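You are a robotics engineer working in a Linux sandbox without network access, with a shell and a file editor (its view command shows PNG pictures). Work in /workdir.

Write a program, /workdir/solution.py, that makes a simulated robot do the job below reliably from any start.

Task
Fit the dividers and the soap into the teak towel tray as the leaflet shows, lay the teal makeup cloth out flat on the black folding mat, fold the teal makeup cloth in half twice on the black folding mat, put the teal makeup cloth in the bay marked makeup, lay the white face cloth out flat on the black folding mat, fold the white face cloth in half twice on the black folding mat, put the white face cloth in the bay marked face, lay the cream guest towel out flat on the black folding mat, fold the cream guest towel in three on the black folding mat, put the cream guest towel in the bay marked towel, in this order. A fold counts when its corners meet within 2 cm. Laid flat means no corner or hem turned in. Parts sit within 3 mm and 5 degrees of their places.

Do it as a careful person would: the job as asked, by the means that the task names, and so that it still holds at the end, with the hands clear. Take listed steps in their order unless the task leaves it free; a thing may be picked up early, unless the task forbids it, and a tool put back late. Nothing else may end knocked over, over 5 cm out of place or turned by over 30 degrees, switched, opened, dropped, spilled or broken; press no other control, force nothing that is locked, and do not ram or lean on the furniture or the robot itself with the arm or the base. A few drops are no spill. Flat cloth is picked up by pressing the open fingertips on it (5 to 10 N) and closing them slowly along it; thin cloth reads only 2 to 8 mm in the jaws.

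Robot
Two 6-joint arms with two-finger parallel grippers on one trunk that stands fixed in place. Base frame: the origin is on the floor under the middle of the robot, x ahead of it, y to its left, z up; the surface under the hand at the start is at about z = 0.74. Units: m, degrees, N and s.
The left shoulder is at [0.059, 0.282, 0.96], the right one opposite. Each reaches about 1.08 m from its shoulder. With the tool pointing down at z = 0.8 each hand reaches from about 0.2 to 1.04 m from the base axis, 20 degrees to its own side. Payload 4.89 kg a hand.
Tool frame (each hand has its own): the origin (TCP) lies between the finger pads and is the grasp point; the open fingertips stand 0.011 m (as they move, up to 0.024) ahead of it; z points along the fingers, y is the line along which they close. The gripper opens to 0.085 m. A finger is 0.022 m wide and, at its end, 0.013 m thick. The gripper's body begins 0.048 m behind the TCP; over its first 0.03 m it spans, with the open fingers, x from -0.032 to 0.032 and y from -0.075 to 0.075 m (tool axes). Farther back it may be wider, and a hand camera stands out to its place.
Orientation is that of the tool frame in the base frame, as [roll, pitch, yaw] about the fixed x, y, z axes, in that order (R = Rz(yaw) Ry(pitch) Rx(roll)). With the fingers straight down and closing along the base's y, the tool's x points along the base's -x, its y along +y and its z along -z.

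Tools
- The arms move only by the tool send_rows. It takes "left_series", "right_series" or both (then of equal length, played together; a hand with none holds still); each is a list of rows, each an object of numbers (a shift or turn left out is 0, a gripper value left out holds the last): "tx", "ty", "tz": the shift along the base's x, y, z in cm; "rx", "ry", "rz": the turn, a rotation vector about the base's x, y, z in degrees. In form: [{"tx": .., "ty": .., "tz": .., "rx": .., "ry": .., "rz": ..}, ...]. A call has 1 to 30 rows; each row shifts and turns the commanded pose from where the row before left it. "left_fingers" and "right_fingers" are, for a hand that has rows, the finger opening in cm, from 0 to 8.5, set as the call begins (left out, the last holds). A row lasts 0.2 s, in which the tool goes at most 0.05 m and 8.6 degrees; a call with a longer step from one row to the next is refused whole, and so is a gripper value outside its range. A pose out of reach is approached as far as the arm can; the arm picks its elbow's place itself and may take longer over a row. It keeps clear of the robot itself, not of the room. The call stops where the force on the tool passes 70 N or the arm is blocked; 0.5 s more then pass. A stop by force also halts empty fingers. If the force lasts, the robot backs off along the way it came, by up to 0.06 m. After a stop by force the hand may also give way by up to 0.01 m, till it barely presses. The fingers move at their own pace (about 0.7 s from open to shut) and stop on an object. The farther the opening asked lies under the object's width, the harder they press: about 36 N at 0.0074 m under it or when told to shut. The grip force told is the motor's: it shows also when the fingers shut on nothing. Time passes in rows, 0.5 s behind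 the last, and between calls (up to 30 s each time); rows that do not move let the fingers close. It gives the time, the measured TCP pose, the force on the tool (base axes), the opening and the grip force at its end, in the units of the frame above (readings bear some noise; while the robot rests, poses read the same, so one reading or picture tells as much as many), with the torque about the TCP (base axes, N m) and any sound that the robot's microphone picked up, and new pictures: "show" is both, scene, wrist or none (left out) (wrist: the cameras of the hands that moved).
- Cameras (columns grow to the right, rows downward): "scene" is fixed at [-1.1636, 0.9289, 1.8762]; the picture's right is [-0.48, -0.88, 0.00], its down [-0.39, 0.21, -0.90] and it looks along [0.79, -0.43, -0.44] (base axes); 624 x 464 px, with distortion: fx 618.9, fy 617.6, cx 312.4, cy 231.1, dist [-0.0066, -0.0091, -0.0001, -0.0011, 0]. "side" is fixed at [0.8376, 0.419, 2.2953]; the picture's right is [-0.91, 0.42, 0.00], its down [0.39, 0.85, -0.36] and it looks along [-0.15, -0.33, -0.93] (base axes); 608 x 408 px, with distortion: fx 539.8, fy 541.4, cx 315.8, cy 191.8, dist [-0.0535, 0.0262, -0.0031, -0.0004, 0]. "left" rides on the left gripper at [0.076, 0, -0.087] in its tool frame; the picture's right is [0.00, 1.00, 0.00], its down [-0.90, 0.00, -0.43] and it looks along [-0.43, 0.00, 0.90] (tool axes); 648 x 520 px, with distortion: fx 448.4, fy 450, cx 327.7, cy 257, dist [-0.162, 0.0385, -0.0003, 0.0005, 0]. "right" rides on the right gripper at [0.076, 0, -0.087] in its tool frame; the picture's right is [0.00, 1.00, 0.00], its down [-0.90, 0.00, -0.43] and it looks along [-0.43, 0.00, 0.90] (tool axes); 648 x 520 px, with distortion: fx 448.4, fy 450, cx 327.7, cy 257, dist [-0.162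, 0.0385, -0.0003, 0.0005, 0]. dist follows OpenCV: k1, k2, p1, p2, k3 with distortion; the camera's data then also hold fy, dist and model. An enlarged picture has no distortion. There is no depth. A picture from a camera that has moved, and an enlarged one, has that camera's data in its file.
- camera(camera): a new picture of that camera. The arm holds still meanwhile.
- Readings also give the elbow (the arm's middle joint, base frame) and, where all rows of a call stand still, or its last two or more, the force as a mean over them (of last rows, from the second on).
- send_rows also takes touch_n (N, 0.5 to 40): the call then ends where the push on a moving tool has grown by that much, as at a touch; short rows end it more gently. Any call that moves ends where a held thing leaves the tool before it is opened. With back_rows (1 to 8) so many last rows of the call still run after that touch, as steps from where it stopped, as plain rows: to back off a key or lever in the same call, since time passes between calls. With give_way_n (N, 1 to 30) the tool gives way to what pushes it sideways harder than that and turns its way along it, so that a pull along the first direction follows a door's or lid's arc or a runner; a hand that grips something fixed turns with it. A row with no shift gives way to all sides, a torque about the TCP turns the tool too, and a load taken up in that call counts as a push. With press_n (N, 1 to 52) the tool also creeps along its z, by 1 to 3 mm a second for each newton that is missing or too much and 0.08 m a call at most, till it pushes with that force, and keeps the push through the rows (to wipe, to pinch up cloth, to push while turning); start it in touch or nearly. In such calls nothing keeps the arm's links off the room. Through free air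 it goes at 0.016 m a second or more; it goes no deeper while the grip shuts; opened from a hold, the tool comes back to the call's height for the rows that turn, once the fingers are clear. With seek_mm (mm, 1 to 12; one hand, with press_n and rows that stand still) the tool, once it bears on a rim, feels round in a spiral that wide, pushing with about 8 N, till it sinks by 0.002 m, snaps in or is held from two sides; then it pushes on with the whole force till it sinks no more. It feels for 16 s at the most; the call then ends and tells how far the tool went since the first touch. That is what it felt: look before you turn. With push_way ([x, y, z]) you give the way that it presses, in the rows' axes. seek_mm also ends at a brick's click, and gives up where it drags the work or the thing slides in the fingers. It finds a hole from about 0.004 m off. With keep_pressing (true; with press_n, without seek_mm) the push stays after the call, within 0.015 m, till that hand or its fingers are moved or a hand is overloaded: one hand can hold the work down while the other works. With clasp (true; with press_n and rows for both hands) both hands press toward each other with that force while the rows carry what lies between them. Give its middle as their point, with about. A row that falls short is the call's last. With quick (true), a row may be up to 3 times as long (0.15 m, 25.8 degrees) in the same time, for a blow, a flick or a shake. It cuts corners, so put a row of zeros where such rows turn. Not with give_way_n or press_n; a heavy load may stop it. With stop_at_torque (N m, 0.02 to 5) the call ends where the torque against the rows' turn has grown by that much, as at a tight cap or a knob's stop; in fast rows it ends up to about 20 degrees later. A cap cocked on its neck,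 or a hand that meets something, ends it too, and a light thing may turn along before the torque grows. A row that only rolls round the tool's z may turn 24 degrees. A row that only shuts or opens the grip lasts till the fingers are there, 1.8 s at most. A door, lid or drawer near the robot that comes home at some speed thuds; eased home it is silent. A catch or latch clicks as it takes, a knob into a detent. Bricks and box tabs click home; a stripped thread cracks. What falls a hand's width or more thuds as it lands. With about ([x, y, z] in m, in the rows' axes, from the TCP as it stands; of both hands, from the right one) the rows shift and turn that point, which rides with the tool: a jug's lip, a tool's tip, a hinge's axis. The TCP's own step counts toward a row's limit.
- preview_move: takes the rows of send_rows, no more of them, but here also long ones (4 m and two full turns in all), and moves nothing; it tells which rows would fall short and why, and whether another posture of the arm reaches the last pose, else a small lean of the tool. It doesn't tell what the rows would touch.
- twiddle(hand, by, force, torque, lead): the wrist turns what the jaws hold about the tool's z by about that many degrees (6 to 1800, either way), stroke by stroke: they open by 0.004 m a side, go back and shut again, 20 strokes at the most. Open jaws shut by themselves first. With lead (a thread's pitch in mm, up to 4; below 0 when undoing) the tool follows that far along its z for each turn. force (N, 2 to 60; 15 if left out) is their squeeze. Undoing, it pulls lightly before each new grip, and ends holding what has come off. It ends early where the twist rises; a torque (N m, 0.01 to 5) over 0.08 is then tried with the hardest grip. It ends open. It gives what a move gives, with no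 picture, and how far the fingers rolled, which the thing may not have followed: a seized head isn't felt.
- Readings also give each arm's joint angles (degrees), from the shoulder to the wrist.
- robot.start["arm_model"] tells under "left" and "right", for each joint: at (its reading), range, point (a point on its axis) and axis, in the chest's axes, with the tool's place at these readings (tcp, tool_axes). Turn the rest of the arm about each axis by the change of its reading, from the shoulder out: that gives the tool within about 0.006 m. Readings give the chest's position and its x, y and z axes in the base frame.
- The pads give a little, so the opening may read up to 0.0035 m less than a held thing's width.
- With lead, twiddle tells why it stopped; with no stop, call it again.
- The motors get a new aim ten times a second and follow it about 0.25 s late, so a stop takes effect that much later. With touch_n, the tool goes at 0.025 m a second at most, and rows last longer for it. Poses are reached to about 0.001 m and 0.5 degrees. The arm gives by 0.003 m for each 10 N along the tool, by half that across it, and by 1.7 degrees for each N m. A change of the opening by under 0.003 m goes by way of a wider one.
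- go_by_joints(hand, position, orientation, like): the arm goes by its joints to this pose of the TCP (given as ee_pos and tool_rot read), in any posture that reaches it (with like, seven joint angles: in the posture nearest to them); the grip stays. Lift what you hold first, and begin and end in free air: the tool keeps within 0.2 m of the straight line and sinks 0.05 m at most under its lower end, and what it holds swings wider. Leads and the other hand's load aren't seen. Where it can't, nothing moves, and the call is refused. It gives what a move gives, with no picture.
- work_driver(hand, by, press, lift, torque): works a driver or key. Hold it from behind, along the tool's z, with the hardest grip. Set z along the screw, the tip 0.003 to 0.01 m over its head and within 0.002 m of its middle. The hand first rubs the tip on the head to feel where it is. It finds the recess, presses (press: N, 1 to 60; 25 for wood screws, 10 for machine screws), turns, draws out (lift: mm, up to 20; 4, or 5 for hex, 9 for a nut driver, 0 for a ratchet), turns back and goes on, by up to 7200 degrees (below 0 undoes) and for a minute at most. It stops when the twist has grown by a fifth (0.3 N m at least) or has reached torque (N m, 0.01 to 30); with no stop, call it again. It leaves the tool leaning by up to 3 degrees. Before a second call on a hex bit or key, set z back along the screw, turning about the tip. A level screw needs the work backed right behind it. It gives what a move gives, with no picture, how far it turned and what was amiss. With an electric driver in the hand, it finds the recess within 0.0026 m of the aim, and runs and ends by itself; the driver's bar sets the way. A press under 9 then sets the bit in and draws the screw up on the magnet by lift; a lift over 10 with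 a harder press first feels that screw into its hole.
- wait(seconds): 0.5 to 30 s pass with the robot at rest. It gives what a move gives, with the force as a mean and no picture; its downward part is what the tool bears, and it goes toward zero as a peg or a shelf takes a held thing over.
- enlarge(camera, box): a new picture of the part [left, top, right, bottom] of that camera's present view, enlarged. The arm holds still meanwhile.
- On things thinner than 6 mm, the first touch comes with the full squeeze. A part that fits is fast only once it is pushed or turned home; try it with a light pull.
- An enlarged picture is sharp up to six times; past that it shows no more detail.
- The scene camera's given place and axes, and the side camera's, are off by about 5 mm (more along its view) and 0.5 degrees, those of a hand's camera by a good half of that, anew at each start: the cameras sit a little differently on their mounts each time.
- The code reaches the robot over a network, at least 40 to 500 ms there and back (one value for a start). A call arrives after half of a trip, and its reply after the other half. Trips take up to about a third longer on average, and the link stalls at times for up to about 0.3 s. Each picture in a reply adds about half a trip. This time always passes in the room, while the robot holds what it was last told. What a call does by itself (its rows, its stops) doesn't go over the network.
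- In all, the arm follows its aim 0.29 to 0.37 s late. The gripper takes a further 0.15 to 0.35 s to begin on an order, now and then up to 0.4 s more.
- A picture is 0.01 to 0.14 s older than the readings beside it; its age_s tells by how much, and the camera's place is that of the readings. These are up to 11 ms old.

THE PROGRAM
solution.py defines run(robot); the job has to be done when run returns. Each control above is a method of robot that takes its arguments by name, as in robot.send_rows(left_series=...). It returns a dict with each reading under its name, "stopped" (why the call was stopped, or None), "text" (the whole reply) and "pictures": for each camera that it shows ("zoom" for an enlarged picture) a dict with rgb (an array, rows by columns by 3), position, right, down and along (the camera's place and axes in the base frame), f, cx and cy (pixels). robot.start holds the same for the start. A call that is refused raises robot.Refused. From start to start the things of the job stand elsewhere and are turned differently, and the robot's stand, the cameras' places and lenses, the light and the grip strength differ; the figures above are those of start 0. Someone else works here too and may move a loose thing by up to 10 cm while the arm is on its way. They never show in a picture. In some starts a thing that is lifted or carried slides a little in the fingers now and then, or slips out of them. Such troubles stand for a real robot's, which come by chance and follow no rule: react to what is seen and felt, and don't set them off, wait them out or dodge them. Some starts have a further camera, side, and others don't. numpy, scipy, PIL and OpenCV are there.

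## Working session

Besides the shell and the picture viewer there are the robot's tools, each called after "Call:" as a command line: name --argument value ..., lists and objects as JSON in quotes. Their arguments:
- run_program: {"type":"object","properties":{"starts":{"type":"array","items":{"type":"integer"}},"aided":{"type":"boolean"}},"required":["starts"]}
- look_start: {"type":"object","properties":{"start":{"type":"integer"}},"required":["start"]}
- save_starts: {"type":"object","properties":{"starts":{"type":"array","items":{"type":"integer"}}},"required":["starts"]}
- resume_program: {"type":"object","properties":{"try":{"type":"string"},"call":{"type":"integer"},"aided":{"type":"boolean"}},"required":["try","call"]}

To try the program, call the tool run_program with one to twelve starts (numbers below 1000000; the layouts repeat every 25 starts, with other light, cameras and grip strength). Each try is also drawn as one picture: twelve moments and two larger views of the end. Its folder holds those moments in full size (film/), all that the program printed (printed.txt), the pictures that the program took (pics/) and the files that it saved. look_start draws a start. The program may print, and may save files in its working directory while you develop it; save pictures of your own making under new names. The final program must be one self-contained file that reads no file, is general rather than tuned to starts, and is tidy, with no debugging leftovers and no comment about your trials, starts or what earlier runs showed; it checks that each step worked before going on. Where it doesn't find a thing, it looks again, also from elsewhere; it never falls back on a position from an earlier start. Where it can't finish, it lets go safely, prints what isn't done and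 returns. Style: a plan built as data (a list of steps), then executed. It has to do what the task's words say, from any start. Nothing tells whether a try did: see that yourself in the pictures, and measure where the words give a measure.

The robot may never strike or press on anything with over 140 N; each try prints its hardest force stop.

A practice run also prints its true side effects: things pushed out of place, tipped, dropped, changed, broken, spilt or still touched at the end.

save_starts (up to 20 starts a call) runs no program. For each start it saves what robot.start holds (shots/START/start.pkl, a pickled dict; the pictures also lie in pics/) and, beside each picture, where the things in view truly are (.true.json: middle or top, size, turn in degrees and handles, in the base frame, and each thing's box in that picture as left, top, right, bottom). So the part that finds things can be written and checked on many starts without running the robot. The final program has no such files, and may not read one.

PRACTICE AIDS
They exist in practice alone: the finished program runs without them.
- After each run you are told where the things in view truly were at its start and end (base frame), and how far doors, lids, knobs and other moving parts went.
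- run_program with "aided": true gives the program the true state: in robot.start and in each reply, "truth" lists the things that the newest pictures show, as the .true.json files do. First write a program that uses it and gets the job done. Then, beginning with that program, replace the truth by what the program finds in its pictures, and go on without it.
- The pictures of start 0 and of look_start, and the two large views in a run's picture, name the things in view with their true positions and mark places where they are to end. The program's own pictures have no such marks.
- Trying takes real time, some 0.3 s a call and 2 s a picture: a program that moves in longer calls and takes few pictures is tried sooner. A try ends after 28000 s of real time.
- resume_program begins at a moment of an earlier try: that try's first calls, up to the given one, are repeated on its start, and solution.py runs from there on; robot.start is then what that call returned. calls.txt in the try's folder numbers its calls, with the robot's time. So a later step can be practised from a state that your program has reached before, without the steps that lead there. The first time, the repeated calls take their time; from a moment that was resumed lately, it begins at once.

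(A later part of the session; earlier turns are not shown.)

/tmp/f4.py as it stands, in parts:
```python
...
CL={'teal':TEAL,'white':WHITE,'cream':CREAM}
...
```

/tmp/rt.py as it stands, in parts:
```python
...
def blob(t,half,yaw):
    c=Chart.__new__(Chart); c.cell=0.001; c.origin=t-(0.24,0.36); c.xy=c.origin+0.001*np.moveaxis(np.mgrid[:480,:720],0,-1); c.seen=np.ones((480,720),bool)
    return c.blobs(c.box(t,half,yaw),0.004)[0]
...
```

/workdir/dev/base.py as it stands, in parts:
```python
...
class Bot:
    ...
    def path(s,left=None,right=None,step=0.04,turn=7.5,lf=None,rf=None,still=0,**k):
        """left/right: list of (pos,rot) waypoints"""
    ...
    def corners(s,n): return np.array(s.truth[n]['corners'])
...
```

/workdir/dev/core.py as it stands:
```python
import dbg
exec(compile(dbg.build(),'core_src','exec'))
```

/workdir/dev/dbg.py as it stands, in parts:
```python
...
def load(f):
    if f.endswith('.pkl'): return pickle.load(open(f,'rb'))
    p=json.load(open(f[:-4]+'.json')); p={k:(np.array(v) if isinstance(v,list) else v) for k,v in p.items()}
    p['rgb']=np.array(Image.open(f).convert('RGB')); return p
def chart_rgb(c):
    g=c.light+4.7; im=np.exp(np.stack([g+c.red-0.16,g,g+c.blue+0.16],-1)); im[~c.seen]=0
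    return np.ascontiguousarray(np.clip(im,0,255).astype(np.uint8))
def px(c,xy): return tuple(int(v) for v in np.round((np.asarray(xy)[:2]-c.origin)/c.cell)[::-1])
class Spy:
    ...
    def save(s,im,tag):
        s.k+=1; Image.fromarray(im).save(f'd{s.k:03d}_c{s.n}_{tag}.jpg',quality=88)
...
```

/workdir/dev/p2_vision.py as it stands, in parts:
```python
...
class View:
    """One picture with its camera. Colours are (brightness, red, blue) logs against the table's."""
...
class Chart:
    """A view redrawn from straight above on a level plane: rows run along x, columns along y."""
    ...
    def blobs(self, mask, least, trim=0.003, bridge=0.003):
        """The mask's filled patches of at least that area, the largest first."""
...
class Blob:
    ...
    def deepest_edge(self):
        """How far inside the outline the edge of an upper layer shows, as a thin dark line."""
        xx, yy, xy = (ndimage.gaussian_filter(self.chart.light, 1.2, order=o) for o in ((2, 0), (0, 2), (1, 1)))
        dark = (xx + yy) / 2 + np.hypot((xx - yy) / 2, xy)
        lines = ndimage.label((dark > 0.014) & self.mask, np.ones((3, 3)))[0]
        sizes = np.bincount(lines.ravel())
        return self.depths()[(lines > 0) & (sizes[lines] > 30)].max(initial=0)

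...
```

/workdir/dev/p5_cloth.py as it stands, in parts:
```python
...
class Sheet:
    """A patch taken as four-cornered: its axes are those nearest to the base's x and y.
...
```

```bash
cd /workdir; cat dev/p4_parts.py; cat dev/dbg.py
```

```text
# ---------------------------------------------------------------- the tray and its parts

TRAY_HALF = np.array([0.187, 0.163])
TRAY_FLOOR, TRAY_RIM = 0.746, 0.792
GREEN_ON_WHITE = (-1, 0, 0)
WHITE_ON_WOOD = (0, 0.4, 0.6)
POCKET_HALF = np.array([0.029, 0.056])

# The walls of the fitted tray, each as its middle and half sizes in the tray's axes.
WALLS = [((0.183, 0), (0.004, 0.163)), ((-0.183, 0), (0.004, 0.163)), ((0, 0.159), (0.187, 0.004)),
         ((0, -0.159), (0.187, 0.004)), ((0, -0.006), (0.18, 0.003)), ((0, 0.076), (0.003, 0.08)),
         ((-0.119, -0.082), (0.003, 0.075))]


class Part:
    """A part's size, and its place and turn in the tray as the leaflet shows them."""

    def __init__(self, name, size, seat, turn):
        self.name, self.seat, self.turn = name, seat, turn
        self.length, self.width, self.height = size


class Divider(Part):
    depth, play, push, first_look = 0.021, 0.012, 12, (0.26, 0.03)

    def __init__(self, name, length, seat, turn, ribbed):
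        super().__init__(name, (length, 0.006, 0.046), seat, turn)
        self.ribbed = ribbed
        self.holds = [(along, twist, 0.006) for along in ((-0.023, 0.023, -0.06, 0.06) if ribbed else (0, -0.02, 0.02))
                      for twist in (0, 180)]

    def spot(self, view, around, tray):
        chart = Chart(view, around, (0.2, 0.32), TABLE + 0.026, 0.002)
        outside = ~chart.box(tray.middle, TRAY_HALF + 0.01, tray.yaw)
        score, middle, yaw = best_place(chart, ringed(is_wood(chart), (self.length / 2, 0.003), 0.012),
                                        np.arange(0, 180, 0.7 / self.length), outside)
        return score, Box(middle, yaw, (self.length / 2, self.width / 2), TABLE + 0.003, TABLE + 0.003 + self.height)

    def close_look(self, box):
        return box.middle, 0.2 + 0.4 * self.length, wrap(box.yaw + 90, 180)

    def measure(self, box, view):
        stands = [Box(box.middle, box.yaw, box.half, z, z + self.height) for z in (TABLE, TABLE + 0.0045)]
        box = min((b.fit([view], WOOD_ON_BLUE, (0.014, 0.006, 0.004, 0.004)) for b in stands),
                  key=lambda b: np.minimum(np.abs(b.gaps), 2).mean())
        if self.ribbed:
            woodness = []
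            for side in (1, -1):
                z = box.foot if side * (view.place[:2] - box.middle) @ way(box.yaw + 90) > 0.003 else box.top - 0.004
                ribs = [[[*box.at(along, side * 0.0065), z] for along in (-0.006, -0.005, 0.005, 0.006)]]
                woodness.append((view.sample(np.array(ribs))[0] @ (0, 1, -1)).mean())
            note("ribs", woodness)
            box.yaw += 180 * (woodness[1] > woodness[0])
        return box


class Soap(Part):
    depth, play, push, first_look, ribbed = 0.023, 0.013, 6, (0.2, 0.3), False
    holds = [(0, 90, 0.072), (0, -90, 0.072), (0, 0, 0.046), (0, 180, 0.046)]

    def spot(self, view, around, tray, half=(0.24, 0.32), z=TABLE):
        chart = Chart(view, around, half, z + self.height, 0.0015)
        green = ndimage.binary_closing((chart.red < 0) & (chart.blue < -0.14), iterations=2)
        white = (np.abs(chart.red - 0.17) < 0.19) & (chart.blue < -0.08) & (chart.light - 1.5 * chart.blue > 0.25)
        score, middle, yaw = best_place(chart, [(green, (0.036, 0.008), 0), (white, (0.034, 0.02), (1, 0.012))], range(0, 180, 5))
        return score, Box(middle, yaw, (0.036, 0.0098), z + self.height, z + self.height)

    def close_look(self, box):
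        return box.middle, 0.26, 0

    def measure(self, box, view):
        score, box = self.spot(view, box.middle, None, (0.09, 0.09), box.top - self.height)
        box.fit([view], GREEN_ON_WHITE, (0.003, 0.002))
        box.support *= score > 0.75
        return box


LONG = Divider("long divider", 0.357, (0, -0.006), 0, True)
SHORT = Divider("short divider", 0.157, (0, 0.076), 90, False)
SOAP = Soap("soap", (0.072, 0.046, 0.03), (-0.150, -0.096), 90)


class Grip:
    """How a hand holds a part: turned how far against it, how far off its middle and leaning how far along the pads."""

    def __init__(self, part, hand, along, twist, width, lean):
        self.part, self.hand, self.along, self.twist, self.width, self.lean = part, hand, along, twist, width, lean
        self.depth = part.depth

    def pose(self, middle, top, yaw, tilt=0.0, askew=0.0):
        """The hand's pose for a place of the part's top; tilt lifts its front end, askew leans across the pads."""
        tool = wrap(yaw + self.twist)
        z = top - self.depth + self.along * np.radians(tilt)
        xy = middle + (self.along + self.depth * np.radians(tilt)) * way(tool)
        return pose(xy, z, tool, (self.lean + tilt) * way(tool) + askew * way(tool + 90))

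    def correct(self, meant, reached):
        miss = reached - meant
        self.along += miss[:2] @ way(meant[3])
        self.lean += miss[4:] @ way(meant[3])
        self.depth -= miss[2]

    def reaches(self, *place, **lean):
        q = self.pose(*place, **lean)
        return in_reach(self.hand, q, 0.811) and in_reach(self.hand, shifted(q, z=0.025), 0.813)


class TrayWork:
    """Fits the dividers and the soap into the tray."""

    def __init__(self, arms, eyes):
        self.arms, self.eyes = arms, eyes
        self.tray = None
        self.places, self.may_be_in, self.blocked = {}, set(), Counter()

    def find_tray(self):
        target = self.eyes.mat + (0.04, -0.38) if self.tray is None else self.tray.middle
        for distance in (0.54, 0.6, 0.54, 0.6):
            view = self.eyes.view("right", target - (0.015, 0), distance, 0, TRAY_RIM)
            chart = Chart(view, target, (0.34, 0.36), TRAY_RIM, 0.003)
            wood = is_wood(chart)
            rim = [(wood, TRAY_HALF, TRAY_HALF - 0.009), (~wood, TRAY_HALF + 0.012, TRAY_HALF + 0.002)]
            score, middle, yaw = best_place(chart, rim, range(-21, 22, 2))
            tray = Box(middle, yaw, TRAY_HALF, TABLE, TRAY_RIM).fit([view], WOOD_ON_BLUE)
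            note("tray", score, tray.middle, tray.yaw, tray.support)
            if score > 0.68 and tray.support > 0.55 and np.linalg.norm(tray.middle - target) < 0.03:
                self.tray = tray
                return
            target = middle
        raise Trouble("the tray is not in sight")

    def wall_gap(self, xy):
        return min(Box(self.tray.at(*middle), self.tray.yaw, half, 0, 0).distance(xy) for middle, half in WALLS)

    def find(self, part):
        """Searches the table for the part, then measures it from close by."""
        areas = [self.tray.at(0.26, 0.03), self.eyes.mat + (0.2, -0.08), self.eyes.mat, self.tray.middle,
                 self.tray.at(0.2, -0.25), self.eyes.mat + (0.15, 0.3)]
        likeliest = self.places.get(part, self.tray.at(*part.first_look))
        for around in sorted(areas, key=lambda a: np.linalg.norm(a - likeliest)):
            hand = "right" if around[1] < 0.1 else "left"
            score, box = part.spot(self.eyes.view(hand, around, 0.52), around, self.tray)
            note("spot", part.name, score, box.middle, box.yaw)
            if score > 0.8:
                box = part.measure(box, self.eyes.view(hand, *part.close_look(box), box.top))
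                note("found", part.name, box.middle, box.yaw, box.top, box.support)
                if box.support > 0.4:
                    self.places[part] = box.middle
                    return box
        raise Trouble(f"the {part.name} is not in sight")

    def goal(self, part, grip):
        """The part's middle, top and turn when it is home; a part without ribs may go in either way round."""
        turns = [self.tray.yaw + part.turn + half for half in ((0,) if part.ribbed else (0, 180))]
        yaw = min(turns, key=lambda turn: abs(wrap(turn + grip.twist + 10 * SIDE[grip.hand])))
        return self.tray.at(*part.seat), TRAY_FLOOR + part.height, yaw

    def free_holds(self, part, box):
        """The holds for which the open fingers come down clear of the tray's walls."""
        def free(along, twist, width):
            fingers = Box(box.middle + along * way(box.yaw + twist), box.yaw + twist, (0, 0), 0, 0)
            return min(self.wall_gap(fingers.at(edge, side * ((width + part.play) / 2 + depth)))
                       for edge in (-0.011, 0, 0.011) for side in (1, -1) for depth in (0, 0.007, 0.014)) > 0.004

        return [hold for hold in part.holds if free(*hold)]

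    def choose_grip(self, part, box):
        """The plainest grip in reach, how far askew it must begin, and whether it also serves in the tray."""
        options = [(2.5 * abs(askew) + 0.4 * abs(lean) + 80 * abs(hold[0]) + 40 * (hold[2] < part.holds[0][2])
                    + 70 * self.blocked[hold[2]] + abs(wrap(box.yaw + hold[1] - 15)) / 30 + 3 * (hand == "left"),
                    Grip(part, hand, *hold, lean), askew)
                   for hand in HANDS for hold in self.free_holds(part, box) for lean in range(-20, 21, 4)
                   for askew in range(-12, 13, 2)]
        best = None
        for cost, grip, askew in sorted(options, key=lambda option: option[0]):
            if best and cost > best[0] + 12:
                break
            if grip.reaches(box.middle, box.top, box.yaw, askew=askew):
                middle, top, yaw = self.goal(part, grip)
                if grip.width == part.holds[0][2] and grip.reaches(middle, top + 0.05, yaw):
                    return grip, askew, True
                best = best or (cost, grip, askew)
        if not best:
            raise Trouble(f"the {part.name} is out of reach")
        return best[1], best[2], False

    def pick_up(self, part, box, grip, askew):
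        arms, hand = self.arms, grip.hand
        q = grip.pose(box.middle, box.top, box.yaw, askew=askew)
        parked = self.eyes.parked(OTHER[hand], box.middle, self.tray.at(*part.seat))
        arms.travel({hand: leaned(hand, shifted(q, z=0.09)), OTHER[hand]: parked}, fingers={hand: WIDE})
        now = part.measure(box, self.eyes.take(hand))
        note("hover", now.middle, now.yaw, now.support)
        shift = now.middle - box.middle
        if now.support < 0.3 or abs(shift @ way(box.yaw + 90)) > 0.006 or abs(shift @ way(box.yaw)) > 0.004 + 0.04 * part.length:
            raise Trouble(f"the {part.name} has moved")
        self.grasp(part, grip, shifted(q, shift) if part is SOAP else q)

    def grasp(self, part, grip, q):
        arms, hand = self.arms, grip.hand
        axis = rotation_of(q).apply([0, 0, 1])
        arms.go({hand: shifted(q, -0.03 * axis[:2], -0.03 * axis[2])}, fingers={hand: min(WIDE, grip.width + part.play)}, rest=2)
        if arms.go({hand: q}, speed=0.03, touch_n=5):
            self.blocked[grip.width] += 1
            raise Trouble(f"the fingers met something beside the {part.name}")
        arms.stay([hand], fingers={hand: 0})
        self.check_hold(part, grip)
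        note("grasped", 1000 * (arms.measured(hand) - q)[:3], (arms.measured(hand) - q)[3:])
        grip.correct(q, arms.measured(hand))
        arms.go({hand: shifted(arms.measured(hand), z=0.025)}, speed=0.04)

    def check_hold(self, part, grip):
        if not -0.0045 < self.arms.width(grip.hand) - grip.width < 0.003:
            raise Trouble(f"the {part.name} is not between the fingers")

    def carry(self, part, grip, middle, yaw):
        """Takes the held part to just above a place, high enough to pass over the tray and the rack."""
        hand = grip.hand
        end = grip.pose(middle, TRAY_RIM + 0.018 + part.height, yaw)
        start = self.arms.aim[hand].copy()
        start[2] = end[2]
        self.arms.go({hand: [leaned(hand, start, length=0.811), leaned(hand, (start + end) / 2, length=0.811), end]}, speed=0.16)
        self.check_hold(part, grip)

    def let_go(self, grip):
        arms, hand = self.arms, grip.hand
        arms.stay([hand], fingers={hand: min(WIDE, grip.width + grip.part.play * 0.7)})
        arms.go({hand: shifted(arms.aim[hand], z=0.035)}, speed=0.08)

    def set_down(self, part, grip):
        """Stands the held part on the mat, from where it can be taken afresh."""
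        yaw = min((90, -90), key=lambda turn: abs(wrap(turn + grip.twist + 10 * SIDE[grip.hand])))
        self.carry(part, grip, self.eyes.mat, yaw)
        q = grip.pose(self.eyes.mat, MAT + part.height, yaw)
        self.arms.go({grip.hand: shifted(q, z=0.02)})
        self.arms.go({grip.hand: shifted(q, z=-0.012)}, speed=0.03, touch_n=6)
        self.let_go(grip)
        self.places[part] = self.eyes.mat
        self.may_be_in.discard(part)
        self.blocked.clear()

    def insert(self, part, grip):
        """Lowers the held part home. A divider goes in by one end first, which is then set against its wall."""
        arms, hand = self.arms, grip.hand
        middle, top, yaw = self.goal(part, grip)
        home = grip.pose(middle, top, yaw)
        if isinstance(part, Divider):
            end = np.sign(way(home[3]) @ way(self.tray.yaw + 135))
            tilt = -end * np.degrees(0.018 / part.length)
            nudge = 0.0025 * end * way(home[3])
            entered = grip.pose(middle - part.height * np.radians(tilt) * way(home[3]), TRAY_RIM + part.height, yaw, tilt)
            arms.settle(hand, shifted(entered, -nudge, 0.014))
            if arms.go({hand: shifted(entered, -nudge)}, speed=0.025, touch_n=6):
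                raise Trouble(f"the {part.name}'s end missed its slot")
            note("entered", 1000 * (arms.measured(hand) - arms.aim[hand])[:3], (arms.measured(hand) - arms.aim[hand])[3:])
            path = [shifted(entered, nudge), shifted(entered, nudge * 1.01), shifted(home, nudge, 0.032),
                    shifted(home, 0.7 * nudge, -0.01)]
        else:
            arms.go({hand: shifted(home, z=0.028)}, speed=0.1)
            arms.settle(hand, shifted(home, z=0.026))
            path = shifted(home, z=-0.008)
        arms.go({hand: path}, speed=0.025, touch_n=part.push)
        short = arms.measured(hand)[2] - home[2]
        note("inserted", part.name, 1000 * (arms.aim[hand] - home)[:3], (arms.aim[hand] - home)[3:])
        if short > 0.01:
            raise Trouble(f"the {part.name} did not go down")

    def press_on(self, part, along):
        """Presses on the divider's seat with shut fingers; returns how far above its seated top they are stopped."""
        arms, hand = self.arms, "right"
        xy = self.tray.at(*part.seat) + along * way(self.tray.yaw + part.turn)
        q = leaned(hand, pose(xy, TRAY_FLOOR + part.height, self.tray.yaw))
        q[2] += edge_drop(q)
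        arms.travel({hand: leaned(hand, shifted(q, z=0.05)), "left": self.eyes.parked("left", xy)}, fingers={hand: 0})
        arms.go({hand: shifted(q, z=-0.008)}, speed=0.025, touch_n=10)
        proud = arms.measured(hand)[2] - q[2]
        note("pressed", part.name, along, proud, q[4:])
        arms.go({hand: leaned(hand, shifted(q, z=0.05))})
        return proud

    def seat_divider(self, part):
        """Presses the divider down near both ends and tells whether it is seated. One that is stuck is taken out."""
        for _ in range(2):
            proud = np.array([self.press_on(part, end * 0.3 * part.length) for end in (1, -1)])
            if np.abs(proud).max() < 0.003 or proud.min() < -0.005:
                return proud.min() > -0.003
        yaw, top = self.tray.yaw + part.turn, TRAY_FLOOR + part.height + proud.mean()
        box = Box(self.tray.at(*part.seat), yaw, (part.length / 2, part.width / 2), top - part.height, top)
        grip = Grip(part, "right", *part.holds[0], 0)
        self.grasp(part, grip, leaned("right", grip.pose(box.middle, top, yaw), way(yaw)))
        self.set_down(part, grip)
        return False

    def slide_soap(self, box, shift, turn=0.0):
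        """Shifts and turns the soap under two fingertips."""
        arms, hand = self.arms, "right"
        q = leaned(hand, pose(box.middle, box.top - drawn_back(0.035), wrap(box.yaw + 90, 180)))
        arms.travel({hand: shifted(q, z=0.04)}, fingers={hand: 0.035})
        arms.go({hand: shifted(q, z=0.004 + edge_drop(q))}, speed=0.08)
        arms.stay([hand], 4, press_n=5)
        arms.go({hand: arms.aim[hand] + pose(shift, 0, turn)}, speed=0.012, rest=1, press_n=5)
        arms.go({hand: shifted(arms.aim[hand], z=0.04)}, speed=0.1)

    def soap_in_pocket(self):
        """The soap as one picture shows it with the tray's corner, or None if it is not in its pocket."""
        view = self.eyes.view("right", self.tray.at(*SOAP.seat) + (0.01, 0), 0.27, 0, TRAY_RIM)
        self.tray.fit([view], WOOD_ON_BLUE)
        seat, top = self.tray.at(*SOAP.seat), TRAY_FLOOR + SOAP.height
        band = SOAP.measure(Box(seat, 0, (0, 0), top, top), view)
        if band.support > 0.4 and Box(seat, self.tray.yaw, POCKET_HALF - (0.017, 0.03), 0, 0).distance(band.middle) == 0:
            body = Box(band.middle, band.yaw, (SOAP.length / 2, SOAP.width / 2), top - 0.003, top - 0.003)
            body.fit([view], WHITE_ON_WOOD, (0.004, 0.003))
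            return Box(body.middle if body.support > 0.6 else band.middle, band.yaw, body.half, TRAY_FLOOR, top)

    def seat_soap(self):
        """Slides the soap to the middle of its pocket and tells whether it lies there."""
        for allowed in (0.0013, 0.0013, 0.0016, 0.002, 0.0025):
            box = self.soap_in_pocket()
            if box is None:
                return False
            miss, turn = box.middle - self.tray.at(*SOAP.seat), wrap(box.yaw - self.tray.yaw - SOAP.turn, 180)
            note("pocket", 1000 * miss, turn)
            if np.linalg.norm(miss) < allowed and abs(turn) < 3:
                return True
            self.slide_soap(box, -miss, -turn)
        raise Trouble("the soap won't lie in the middle of its pocket")

    def seat(self, part):
        return self.seat_soap() if part is SOAP else self.seat_divider(part)

    def take(self, part):
        """Ends holding the part in a grip that serves in the tray, if need be by way of the mat."""
        for _ in range(5):
            box = self.find(part)
            if part is SOAP and not self.free_holds(part, box):
                self.slide_soap(box, max((0.025 * way(a) for a in range(0, 360, 15)), key=lambda s: self.wall_gap(box.middle + s)))
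                continue
            grip, askew, direct = self.choose_grip(part, box)
            note("grip", grip.hand, grip.along, grip.twist, grip.lean, askew, direct)
            self.pick_up(part, box, grip, askew)
            if direct:
                return grip
            self.set_down(part, grip)
        raise Trouble(f"no grip on the {part.name} will serve in the tray")

    def fit(self, part):
        self.find_tray()
        if part in self.may_be_in and self.seat(part):
            return
        grip = self.take(part)
        self.may_be_in.add(part)
        try:
            middle, _, yaw = self.goal(part, grip)
            self.carry(part, grip, middle, yaw)
            self.insert(part, grip)
        except Trouble:
            self.check_hold(part, grip)
            self.set_down(part, grip)
            raise
        self.let_go(grip)
        if not self.seat(part):
            raise Trouble(f"the {part.name} is not in its place")
"""dev-only logging and pictures"""
import time, pickle, os, sys, numpy as np, cv2, json
from PIL import Image
def build(parts=None):
    import glob
    src=''.join(open(f).read() for f in sorted(glob.glob('/workdir/dev/p[0-9]*_*.py')))
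    return src
def load(f):
    if f.endswith('.pkl'): return pickle.load(open(f,'rb'))
    p=json.load(open(f[:-4]+'.json')); p={k:(np.array(v) if isinstance(v,list) else v) for k,v in p.items()}
    p['rgb']=np.array(Image.open(f).convert('RGB')); return p
def chart_rgb(c):
    g=c.light+4.7; im=np.exp(np.stack([g+c.red-0.16,g,g+c.blue+0.16],-1)); im[~c.seen]=0
    return np.ascontiguousarray(np.clip(im,0,255).astype(np.uint8))
def px(c,xy): return tuple(int(v) for v in np.round((np.asarray(xy)[:2]-c.origin)/c.cell)[::-1])
class Spy:
    def __init__(s,robot):
        s._r=robot; s.start=robot.start; s.Refused=robot.Refused; s.n=0; s.f=open('log.txt','w'); s.truth={}; s.k=0; s.t=0
        s._t(robot.start); s.t0=time.time()
    def _t(s,r):
        for t in r.get('truth') or []: s.truth[t['name']]=t
    def say(s,*a):
        with np.printoptions(precision=3,suppress=True,linewidth=200): print('#',*a,file=s.f,flush=True)
    def save(s,im,tag):
        s.k+=1; Image.fromarray(im).save(f'd{s.k:03d}_c{s.n}_{tag}.jpg',quality=88)
    def __getattr__(s,name):
        def f(**k):
            t=time.time(); r=getattr(s._r,name)(**k); s.n+=1; s._t(r)
            if 'time_s' in r and 'left_ee_pos' in r:
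                s.t=r['time_s']
                hs=[h for h in('left','right') if h+'_series' in k or k.get('hand')==h]
                note=' '.join(l for l in r['text'].split('\n') if not l.startswith(('time_s','left','right','chest','head')))
                if 'as much as was asked' in note: note='TOUCH'
                o={a:b for a,b in k.items() if 'series' not in a}
                print(s.n,f"t={r['time_s']} ({time.time()-t:.0f})",len(k.get('left_series',k.get('right_series',[]))),o or '',*[f"{h[0].upper()} {r[h+'_ee_pos']} {[round(v) for v in r[h+'_tool_rot']]} F{r[h+'_force']} w{r[h+'_grip_width']} g{r[h+'_grasp_force']}".replace(', ',',') for h in hs],note[:300],file=s.f,flush=True)
            else: print(s.n,name,k if name!='preview_move' else r['text'],file=s.f,flush=True)
            return r
        return f
TAG=['v']; LIMIT=[1e9]
def hook(core,spy):
    core.note=spy.say
    def draw(c,b,cloth=None,marks=(),tag=None):
        spy.save(render(core,c,b,cloth,marks),tag or TAG[0])
    core.draw=draw
def render(core,c,b,cloth=None,marks=()):
    im=chart_rgb(c)
    if b is not None:
        cv2.polylines(im,[np.array([px(c,p) for p in b.outline])],True,(255,0,0),1)
        if cloth is not None:
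            for k in core.corners_of(b):
                cv2.putText(im,f'{k.angle:.0f}',px(c,k.point),0,0.5,(255,255,0),1); cv2.circle(im,px(c,k.point),2,(255,255,0),-1)
            for h in core.hems_of(b,cloth)[:1]: cv2.line(im,px(c,h.start),px(c,h.end),(0,255,0) if h.full else (0,128,255),2)
    for m in marks: cv2.circle(im,px(c,m),4,(255,0,255),-1)
    return im

def guarded(spy,f):
    import traceback
    try: f()
    except Exception as e:
        spy.say('EXC',traceback.format_exc()); print('EXC',repr(e)[:200])
def keep(name,views):
    pickle.dump([(v.rgb,v.told,v.place,v.axes,v.focal,v.centre,v.dist) for v in views],open(name+'.pkl','wb'))
def views(core,f):
    out=[]
    for rgb,told,place,axes,focal,centre,dist in pickle.load(open(f,'rb')):
        v=core.View(dict(rgb=rgb,position=place,right=axes[0],down=axes[1],along=axes[2],f=focal[0],fy=focal[1],cx=centre[0],cy=centre[1],dist=dist)); out.append(v)
    return out
def layout():
    return int(os.getcwd().split('start')[-1].split('_')[0])
def count():
    n=int(open('/tmp/counter').read()); open('/tmp/counter','w').write(str(n+1)); return n
def snaps(core,spy,a,e):
    def scene(tag,p,half=0.14):
        c=spy.start['pictures']['scene']; d=np.asarray(p)-c['position']; z=d@c['along']
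        u,v=c['cx']+c['f']*(d@c['right'])/z,c['cy']+c['f']*(d@c['down'])/z; r=max(c['f']*half/z,20); H,W=c['rgb'].shape[:2]
        box=[int(max(0,u-r)),int(max(0,v-r*0.8)),int(min(W,u+r)),int(min(H,v+r*0.8))]
        try: spy.save(spy.enlarge(camera='scene',box=box)['pictures']['zoom']['rgb'],'Z'+tag)
        except Exception as x: spy.say('nozoom',repr(x)[:80])
    def snap(tag,*args):
        if tag is None: TAG[0]=args[0]; return
        if tag=='time':
            if spy.t>LIMIT[0]: raise TimeoutError('time')
            return
        if os.environ.get('FAKE'): return
        if tag=='truth':
            spy.say('TRUTH',[{k:v for k,v in t.items() if k!='box'} for n,t in spy.truth.items() if n in args or 'bay' in n]); return
        if tag=='short':
            try: spy.say('PREVIEW',spy._r.preview_move(**{k:v for k,v in args[0].items() if 'series' in k})['text'][:500].replace('\n',' '))
            except Exception as x: spy.say('nopreview',repr(x)[:80])
            return
        if tag=='hang' and TAG[0]!='fold1': return
        if tag=='inspect':
            mid,d=args; h='left' if mid[1]>0 else 'right'
            try: spy.save(e.view(h,mid,0.27,float(np.clip(core.heading(-d),-135,135)),core.MAT,52).rgb,'inspect')
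            except core.Trouble as x: spy.say('noinspect',x)
        elif tag=='bay':
            bay,cloth=args; v=e.view('right',bay,0.36,0,core.TRAY_FLOOR); c=core.Chart(v,bay,(0.24,0.36),core.TRAY_FLOOR+0.004)
            b=c.blobs(cloth.colour(c)&c.box(bay,cloth.bay_half+0.01),0.003); spy.save(render(core,c,b[0] if b else None),'bay'); scene('bay',np.append(bay,0.75),0.11 if cloth is not core.CREAM else 0.16)
        else:
            hs=[h for h in core.HANDS if a.aim[h][2]<0.99] or ['right']
            if tag=='open' and TAG[0]!='fold1': return
            scene(tag,np.mean([a.aim[h][:3] for h in hs],0)-(0,0,0.03 if 'hang' in tag else 0),0.17 if tag=='hang3' else 0.13)
            h=hs[0] if len(hs)==1 else 'right' if e.mat[1]<0.03 else 'left'
            if tag in('open','hang3'): spy.save(spy.camera(camera=h)['pictures'][h]['rgb'],'W'+tag)
    core.snap=snap
def picmap(d):
    import glob
    fs=[f for f in sorted(glob.glob(d+'/pics/*.png'),key=lambda f:int(os.path.basename(f).split('_')[0])) if f.endswith(('_left.png','_right.png')) and not os.path.basename(f).startswith('000')]
    ns=[int(l.split()[0]) for l in open(d+'/log.txt') if len(l.split())>1 and l.split()[1]=='camera']
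    return dict(zip(ns,fs))
```

```bash
cd /workdir; cat /tmp/f3.py; echo ------; cat /tmp/f4.py; echo -----; cat /tmp/fk4.py; ls runs; ls runs/022*/ | head -30; nproc
```

```text
import sys,glob,os,re,pickle,numpy as np
sys.path.insert(0,'/workdir/dev')
import core,dbg
from core import *
pre=sys.argv[1]; S=lambda d:int(d.split('start')[-1].split('_')[0]); out=[]
for d in sorted(glob.glob(f'/workdir/runs/{pre}_*'),key=S):
    n=0; var=''; pm=dbg.picmap(d); seen=set()
    for l in open(d+'/log.txt'):
        w=l.split()
        if w and w[0].isdigit(): n=int(w[0])
        elif l.startswith('# VAR'): var=','.join(re.findall(r': ([\d.]+)',l)).replace('0.0','')
        elif l.startswith('# CLOTH'): cur=w[2]
        elif l.startswith('# calibrated'): v=[float(x) for x in re.findall(r'-?\d+\.?\d*(?:e-?\d+)?',l)]; mat=np.array(v[:2]); mounts={'left':np.array(v[5:11])/1000,'right':np.array(v[11:17])/1000}
        elif l.startswith('# tray'): tr=[float(x) for x in re.findall(r'-?[\d.]+(?:e-?\d+)?',l)[1:4]]
        elif l.startswith(('# FOLDED','# BAY','# ONCE')):
            f=glob.glob(f'{d}/d*_c{n}_*.jpg'); f=[x for x in f if '_Z' not in x]
            if f and n in pm:
                tag=f[0].split('_')[-1][:-4]; off=np.array([float(x) for x in l.split('[')[-1].strip(' ]\n').split()])/1000
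                out.append(dict(s=S(d),n=n,var=var,cloth=cur,tag=tag,pic=pm[n],mount=mounts['left' if 'left' in pm[n] else 'right'],mat=mat,tray=tr,off=off))
pickle.dump(out,open(f'/tmp/folds{pre}.pkl','wb')); print(len(out))
------
import sys,pickle,numpy as np
sys.path.insert(0,'/workdir/dev')
import core,dbg
from core import *
from PIL import Image,ImageDraw
CL={'teal':TEAL,'white':WHITE,'cream':CREAM}
def chart(it,half=0.085,cell=0.0005):
    v=View(dbg.load(it['pic']),it['mount']); cl=CL[it['cloth']]
    mid=(Box(it['tray'][:2],it['tray'][2],0,0,0).at(*cl.bay) if it['tag']=='bay' else it['mat'])+it['off']
    return Chart(v,mid,(half,half),0.752 if it['tag']=='bay' else 0.747,cell)
if __name__=='__main__':
    A=pickle.load(open(f'/tmp/folds{sys.argv[1]}.pkl','rb')); pairs=[]
    for i,it in enumerate(A):
        if it['tag']=='bay': pairs.append((next(x for x in A[i::-1] if x['tag']=='fold2'),it))
    S=300; W=Image.new('RGB',(S*6,S*((len(pairs)*2+5)//6)))
    for i,it in enumerate(sum(map(list,pairs),[])):
        c=chart(it); g=c.light-ndimage.gaussian_filter(c.light,10); c.light=c.light+2*g
        im=Image.fromarray(dbg.chart_rgb(c)).resize((S,S),Image.LANCZOS); D=ImageDraw.Draw(im); D.text((3,3),f"s{it['s']} c{it['n']} {it['tag']} {it['var']}",fill=(255,255,0)); D.line((5,290,5+S*20/170,290),fill=(255,0,255),width=3); W.paste(im,(i%6*S,i//6*S))
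    W.save('/workdir/v/a.png'); print(W.size)
-----
import sys,os; sys.path[:0]=['/workdir/dev','/workdir']; os.environ['FAKE']='1'
import fake,solution,core,dbg,glob,numpy as np,truth,time
s=dbg.layout(); T=truth.things(s); m=np.array(T.get('black folding mat',{'top':[.545,.03]})['top'][:2])
def cal(e): e.mat=m
core.Eyes.calibrate=cal
def ft(t): t.tray=core.Box(m+(0.043,-0.38),0,core.TRAY_HALF,core.TABLE,core.TRAY_RIM)
core.TrayWork.find_tray=ft
core.TrayWork.fit=lambda t,p: t.find_tray()
core.Blob.deepest_edge=lambda b:0.0
rng=np.random.default_rng(s); cnt={}
def bay(w,cloth):
    if cloth.name[0]=='w' and not cnt.get('redo'): cnt['redo']=1; cnt[cloth.name]=-2; raise core.Undone('test')
    w.stowed.append(cloth)
core.ClothWork.check_bay=bay
def look(w,cloth,distance=0.5):
    k=cnt[cloth.name]=cnt.get(cloth.name,-1)+1
    t=w.mat; size=np.array(cloth.size); half=size/2; yaw=rng.normal(0,3); off=rng.normal(0,0.006,2); tag=dbg.TAG[0]; side=1 if m[1]<0.03 else -1
    if k==-1: t=w.tray.at(*cloth.bay); half=np.array([.06,.06])
    elif k==0: t=m+{'t':(-0.04,0.33),'w':(0.17,0.39),'c':(0.27,0.13)}[cloth.name[0]]; half=np.array([0.08,0.06])
    elif k==1: half=np.array([0.07,0.1]); yaw=rng.uniform(0,90)
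    elif k==2: half=np.array([0.125,0.06]); off=w.lane(0.03,0.07)-m
    elif k in(3,4): half=half*0.93; off=w.lane(0.03,0.04)-m
    elif tag=='fold1': half=np.array([0.123,0.062]); off=w.lane(0.03,0.06)-m
    elif tag in('fold2','pick','fold3'):
        half,off=(np.array([0.123,0.055]),np.array([0,side*0.108])) if cloth is core.CREAM else (np.array([0.062,0.062]),w.lane(0.03,0.06)-m-0.06*core.X)
    else: off=(w.lane(0.03,0.04)-m)*(0.3 if cloth is core.CREAM else 1); half=half-0.002; yaw/=2
    w.arms.travel({'left':core.lookout('left',t,distance),'right':w.eyes.parked('right')})
    c=core.Chart.__new__(core.Chart); c.cell=0.001; c.origin=t-(0.24,0.36); c.xy=c.origin+0.001*np.moveaxis(np.mgrid[:480,:720],0,-1); c.seen=np.ones((480,720),bool)
    b=c.blobs(c.box(t+off,half,yaw),0.004)[0]; w.places[cloth]=b.middle; return b
core.ClothWork.look=look
r=fake.Fake(s); o=r.send_rows
def sr(**k):
    x=dict(o(**k),stopped=None)
    for h in core.HANDS:
        if k.get(h+'_fingers')==0: r.s[h+'_grip_width']=x[h+'_grip_width']=0.005
    return x
r.send_rows=sr
t0=time.time(); solution.run(r); L=open('log.txt').read(); print(s,m,'noroute',L.count('no route'),'t',r.s['time_s'],'cpu',round(time.time()-t0))
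003_start0
004_start0
005_start0
006_start3
006_start4
006_start5
006_start6
006_start7
006_start8
007_start3
007_start4
007_start5
007_start6
007_start7
007_start8
008_start0
008_start1
008_start10
008_start11
008_start12
008_start13
008_start14
008_start15
008_start16
008_start18
008_start2
008_start9
009_start4
010_start0
010_start1
010_start11
010_start12
010_start14
010_start15
010_start16
010_start19
010_start2
010_start20
010_start5
010_start9
011_start0
011_start1
011_start11
011_start12
011_start14
011_start15
011_start2
011_start9
012_start0
012_start1
012_start14
012_start17
012_start18
012_start19
012_start2
012_start3
012_start4
012_start6
012_start7
012_start9
013_start4
014_start4
015_start4
016_start0
016_start1
016_start14
016_start17
016_start18
016_start19
016_start2
016_start3
016_start4
016_start6
016_start7
016_start9
017_start0
017_start1
017_start11
017_start14
017_start15
017_start19
017_start2
017_start3
017_start4
017_start6
017_start7
017_start9
018_start0
019_start1
020_start0
020_start1
020_start11
020_start14
020_start15
020_start19
020_start2
020_start3
020_start4
020_start6
020_start7
020_start9
021_start0
021_start1
021_start11
021_start14
021_start15
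021_start19
021_start2
021_start3
021_start4
021_start6
021_start7
021_start9
022_start0
022_start1
022_start11
022_start14
022_start15
022_start19
022_start2
022_start3
022_start4
022_start6
022_start7
022_start9
runs/022_start0/:
calls.txt
d001_c110_heap.jpg
d002_c112_heap.jpg
d003_c121_drag.jpg
d004_c135_stretch.jpg
d005_c148_whole.jpg
d006_c162_part.jpg
d007_c175_whole.jpg
d008_c186_whole.jpg
d009_c201_whole.jpg
d010_c212_whole.jpg
d011_c214_flat.jpg
d012_c227_fold1.jpg
d013_c229_fold1.jpg
d014_c231_fold1.jpg
d015_c242_fold1.jpg
d016_c257_fold2.jpg
d017_c258_Zfolded.jpg
d018_c260_inspect.jpg
d019_c265_heap.jpg
d020_c275_part.jpg
d021_c285_part.jpg
d022_c295_part.jpg
d023_c308_whole.jpg
d024_c319_whole.jpg
d025_c330_whole.jpg
d026_c332_flat.jpg
d027_c345_fold1.jpg
d028_c347_fold1.jpg
2
```

```bash
cd /workdir; grep -n -B4 "BAY" runs/022_start1/log.txt | cut -c1-200 | head -30; ls runs/022_start1 | grep -i bay
```

```text
606-419 t=895.4 (3) 2  R [0.7845,-0.0251,0.844] [-180,0,-89] F[0.2,-0.6,-0.8] w0.0455 g0.0 
607-420 t=899.5 (4) 12 {'right_fingers': 8.5} L [0.4419,0.6983,1.0412] [-180,0,120] F[0.3,-0.1,0.3] w0.0853 g0.1 R [0.7835,-0.0442,1.0104] [176,-8,180] F[-0.1,0.0,1.2] w0.0853 g0.1 
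608-421 camera {'camera': 'right'}
609-422 enlarge {'camera': 'scene', 'box': [288, 208, 351, 259]}
610:# BAY [102.521 117.711 114.371 123.942] [4.138 5.125 0.859 5.256] [2.5   2.154 0.277 3.194] 0.005 [-7.952  1.826]
--
962-669 t=1468.6 (3) 2  R [0.7877,-0.0278,0.8464] [180,0,-89] F[0.3,0.5,0.4] w0.0449 g0.0 
963-670 t=1472.5 (2) 12 {'right_fingers': 8.5} L [0.4447,0.6976,1.0428] [180,0,120] F[0.3,-0.5,0.6] w0.0852 g0.1 R [0.7834,-0.0445,1.0092] [176,-7,-180] F[-0.7,-0.2,0.6] w0.0847 g0.1 
964-671 camera {'camera': 'right'}
965-672 enlarge {'camera': 'scene', 'box': [288, 208, 351, 259]}
966:# BAY [117.06  112.133 116.883 125.947] [ 2.08   6.011 12.649  0.994] [ 2.557  1.639 12.232  3.765] 0.039 [-6.406 -0.775]
d032_c421_bay.jpg
d033_c422_Zbay.jpg
d062_c671_bay.jpg
d063_c672_Zbay.jpg
```

```bash
cd /workdir; sed -i "s|elif l.startswith(('# FOLDED','# BAY','# ONCE')):|elif l.startswith(('# FOLDED','# BAY','# ONCE')):\n            if l.startswith('# BAY'): n-=1|" /tmp/f3.py; python /tmp/f3.py 022 && python /tmp/f4.py 022
```

```text
164
(1800, 1200)
```

View /workdir/v/a.png

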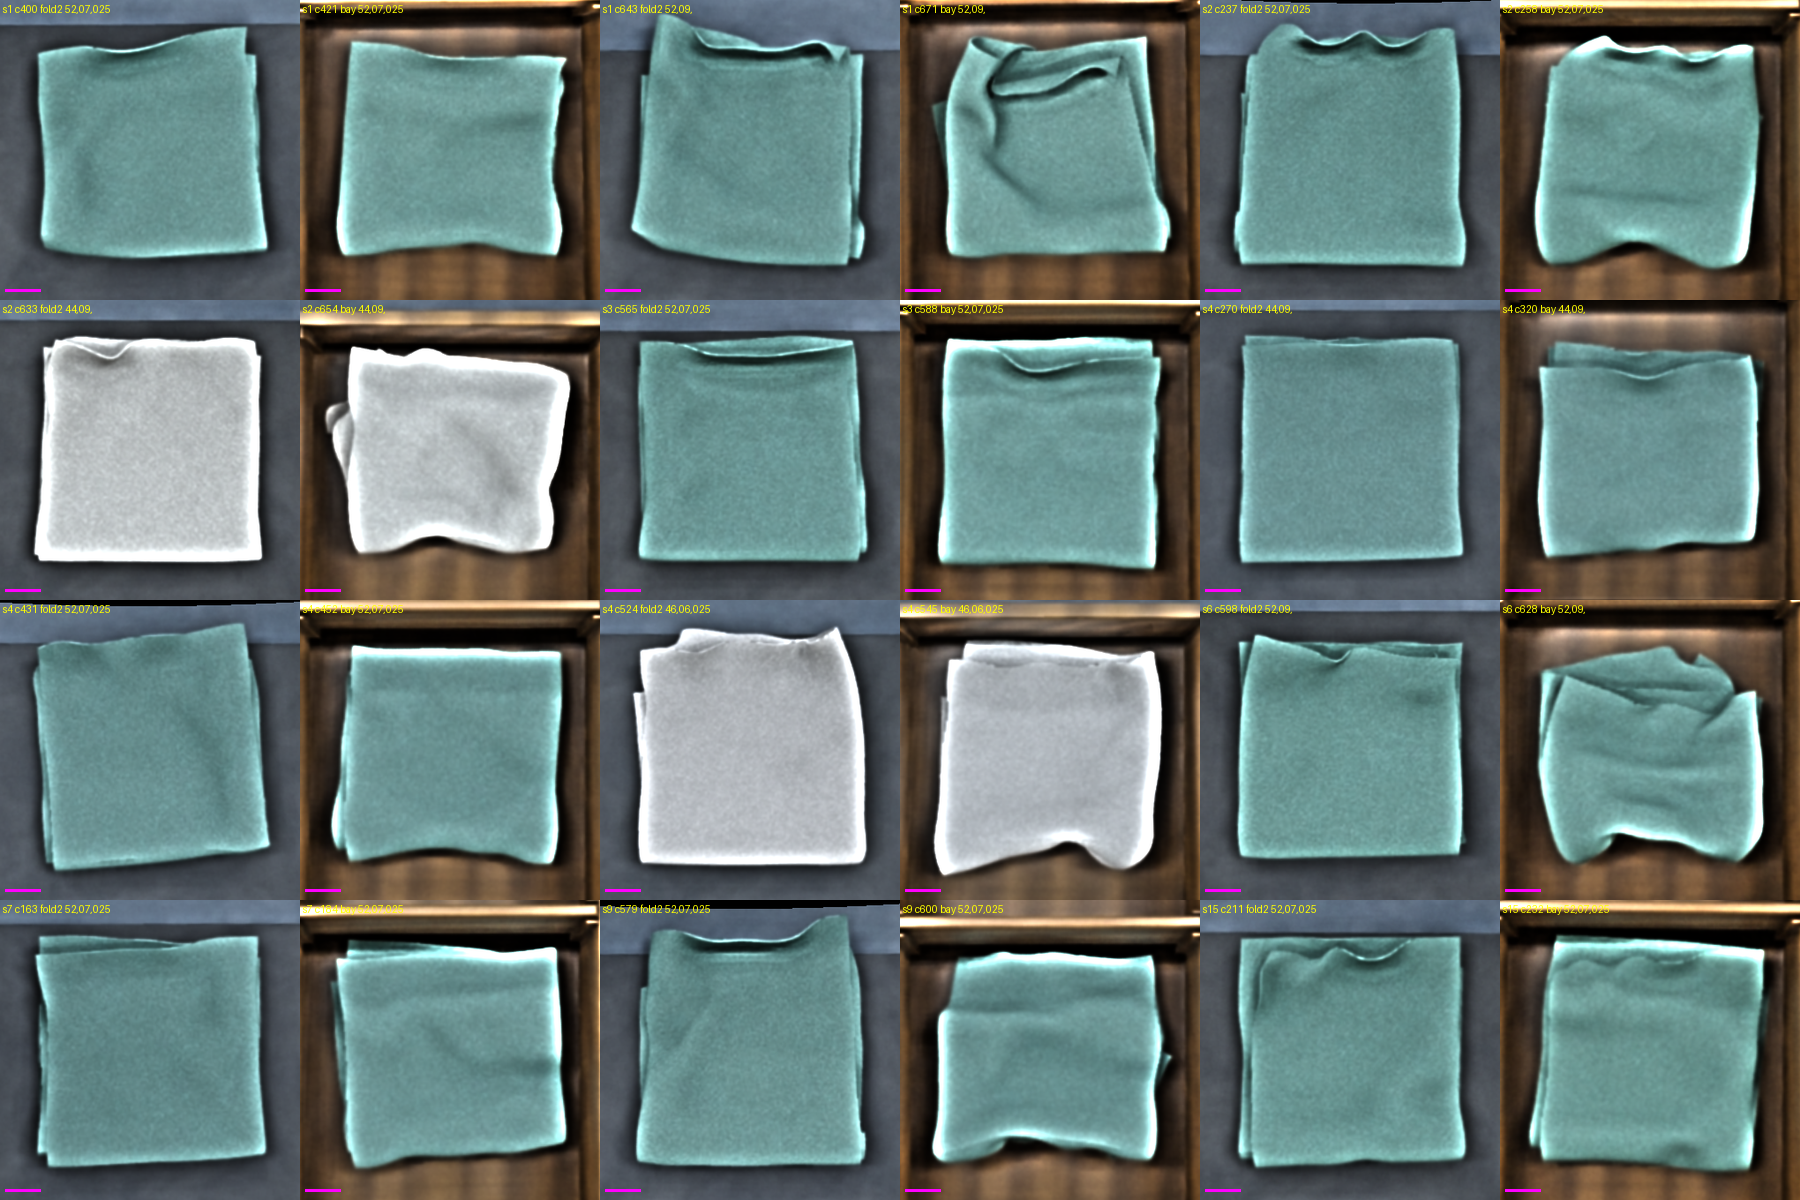

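```bash
cd /workdir; cat > /tmp/f5.py <<'E'
import sys,pickle,numpy as np
sys.path[:0]=['/workdir/dev','/tmp']
import core,dbg
from core import *
from PIL import Image,ImageDraw
from f4 import CL
def sheet_of(it,half=(0.16,0.16)):
    v=View(dbg.load(it['pic']),it['mount']); cl=CL[it['cloth']]
    c=Chart(v,it['mat']+it['off'],half,MAT+0.002); b=c.blobs(cl.colour(c),0.005)[0]; return v,Sheet(b)
A=pickle.load(open(f'/tmp/folds{sys.argv[1]}.pkl','rb')); P=[]
for i,it in enumerate(A):
    if it['tag']=='fold2' and A[i-1]['tag']=='fold1': P.append((A[i-1],it))
P.sort(key=lambda p:p[1]['var']); a,b=int(sys.argv[2]),int(sys.argv[3]); print(len(P)); P=P[a:b]
S=300; W=Image.new('RGB',(S*6,S*((len(P)+5)//6)))
for i,(h,it) in enumerate(P):
    _,sh=sheet_of(h); v,s2=sheet_of(it)
    mid=sh.middle-sh.x*0.068; c=Chart(v,mid,(0.095,0.095),0.746,0.0005); g=c.light-ndimage.gaussian_filter(c.light,10); c.light=c.light+2*g
    im=dbg.chart_rgb(c); cv2.polylines(im,[np.array([dbg.px(c,p) for p in sh.blob.outline])],True,(255,0,0),1)
    im=Image.fromarray(im).resize((S,S),Image.LANCZOS); D=ImageDraw.Draw(im); D.text((3,3),f"s{it['s']} c{it['n']} {it['var']} {it['pic'][-9:-4]}",fill=(255,255,0)); D.line((5,295,5+S*20/190,295),fill=(255,0,255),width=3); W.paste(im,(i%6*S,i//6*S))
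    over=[(sh.corners[k]-s2.corners[k])@sh.x*1000 for k in (1,2)]; cre=[(s2.corners[k]-sh.corners[j])@sh.x*1000 for k,j in((0,1),(3,2))]
    print(it['s'],it['n'],it['var'],'over',np.round(over),'crease',np.round(cre),'halved',np.round(sh.sides*1000),'edge',round(1000*s2.blob.deepest_edge()))
W.save('/workdir/v/a.png')
E
python /tmp/f5.py 022 0 99
```

```text
40
0 364 44,09, over [42. 20.] crease [95. 97.] halved [245. 123. 244. 125.] edge 27
1 279 44,09, over [15. 35.] crease [103. 108.] halved [249. 126. 247. 123.] edge 37
2 633 44,09, over [6. 4.] crease [119. 124.] halved [243. 124. 251. 123.] edge 15
4 270 44,09, over [1. 4.] crease [123. 125.] halved [247. 126. 248. 122.] edge 0
6 273 44,09, over [ 4. -3.] crease [128. 124.] halved [241. 122. 249. 125.] edge 60
9 403 44,09, over [13.  7.] crease [116. 116.] halved [248. 124. 243. 124.] edge 14
11 349 44,09, over [-11.  42.] crease [118. 170.] halved [252. 123. 245. 125.] edge 50
14 242 44,09, over [-5. 14.] crease [121. 168.] halved [245. 120. 247. 126.] edge 61
15 592 44,09, over [12.  7.] crease [115. 132.] halved [247. 127. 240. 121.] edge 47
1 537 46,06,025 over [21. 24.] crease [106. 106.] halved [243. 116. 246. 118.] edge 53
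2 395 46,06,025 over [33. 46.] crease [95. 93.] halved [249. 127. 249. 121.] edge 9
3 186 46,06,025 over [24. 33.] crease [102.  99.] halved [247. 125. 243. 124.] edge 29
4 524 46,06,025 over [14. 18.] crease [114. 115.] halved [250. 122. 247. 126.] edge 7
6 467 46,06,025 over [25. 30.] crease [100. 104.] halved [246. 124. 247. 127.] edge 23
7 308 46,06,025 over [30. 42.] crease [99. 99.] halved [247. 124. 251. 122.] edge 37
9 173 46,06,025 over [39. 52.] crease [90. 94.] halved [246. 124. 243. 124.] edge 20
9 669 46,06,025 over [24. 16.] crease [114. 109.] halved [249. 122. 242. 124.] edge 22
11 537 46,06,025 over [32. 43.] crease [97. 99.] halved [250. 122. 245. 128.] edge 26
14 428 46,06,025 over [14. 23.] crease [113. 111.] halved [247. 125. 249. 122.] edge 16
15 319 46,06,025 over [66.  6.] crease [81. 82.] halved [252. 124. 244. 126.] edge 44
19 224 46,06,025 over [50. 52.] crease [103.  93.] halved [249. 123. 244. 123.] edge 51
1 400 52,07,025 over [22. -3.] crease [109. 118.] halved [241. 126. 247. 123.] edge 8
2 237 52,07,025 over [27. 28.] crease [104. 102.] halved [249. 125. 249. 125.] edge 10
3 565 52,07,025 over [17.  8.] crease [112. 115.] halved [249. 126. 245. 124.] edge 16
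4 431 52,07,025 over [31. 15.] crease [ 97. 113.] halved [243. 125. 245. 122.] edge 0
7 163 52,07,025 over [8. 7.] crease [114. 125.] halved [246. 122. 248. 122.] edge 10
9 579 52,07,025 over [37. 22.] crease [ 96. 105.] halved [236. 121. 248. 125.] edge 8
15 211 52,07,025 over [12. 12.] crease [115. 119.] halved [255. 122. 249. 123.] edge 18
15 704 52,07,025 over [12.  9.] crease [114. 116.] halved [247. 124. 247. 124.] edge 20
0 257 52,09, over [ 6. 27.] crease [112. 113.] halved [241. 123. 244. 122.] edge 14
1 643 52,09, over [15. 31.] crease [110.  97.] halved [245. 118. 251. 124.] edge 16
2 477 52,09, over [ 3. 10.] crease [123. 122.] halved [242. 124. 247. 124.] edge 24
3 332 52,09, over [11.  5.] crease [123. 123.] halved [247. 124. 252. 124.] edge 28
4 169 52,09, over [43. 47.] crease [96. 97.] halved [250. 125. 243. 124.] edge 8
6 598 52,09, over [ 1. -1.] crease [120. 126.] halved [245. 125. 250. 124.] edge 16
7 436 52,09, over [-1. 19.] crease [122. 111.] halved [240. 119. 247. 123.] edge 8
11 217 52,09, over [10.  8.] crease [118. 122.] halved [244. 127. 248. 126.] edge 29
11 694 52,09, over [ 0. 12.] crease [121. 127.] halved [250. 124. 253. 122.] edge 20
15 481 52,09, over [36. 18.] crease [100. 106.] halved [250. 124. 243. 122.] edge 50
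19 421 52,09, over [2. 9.] crease [125. 120.] halved [247. 127. 250. 121.] edge 9
```

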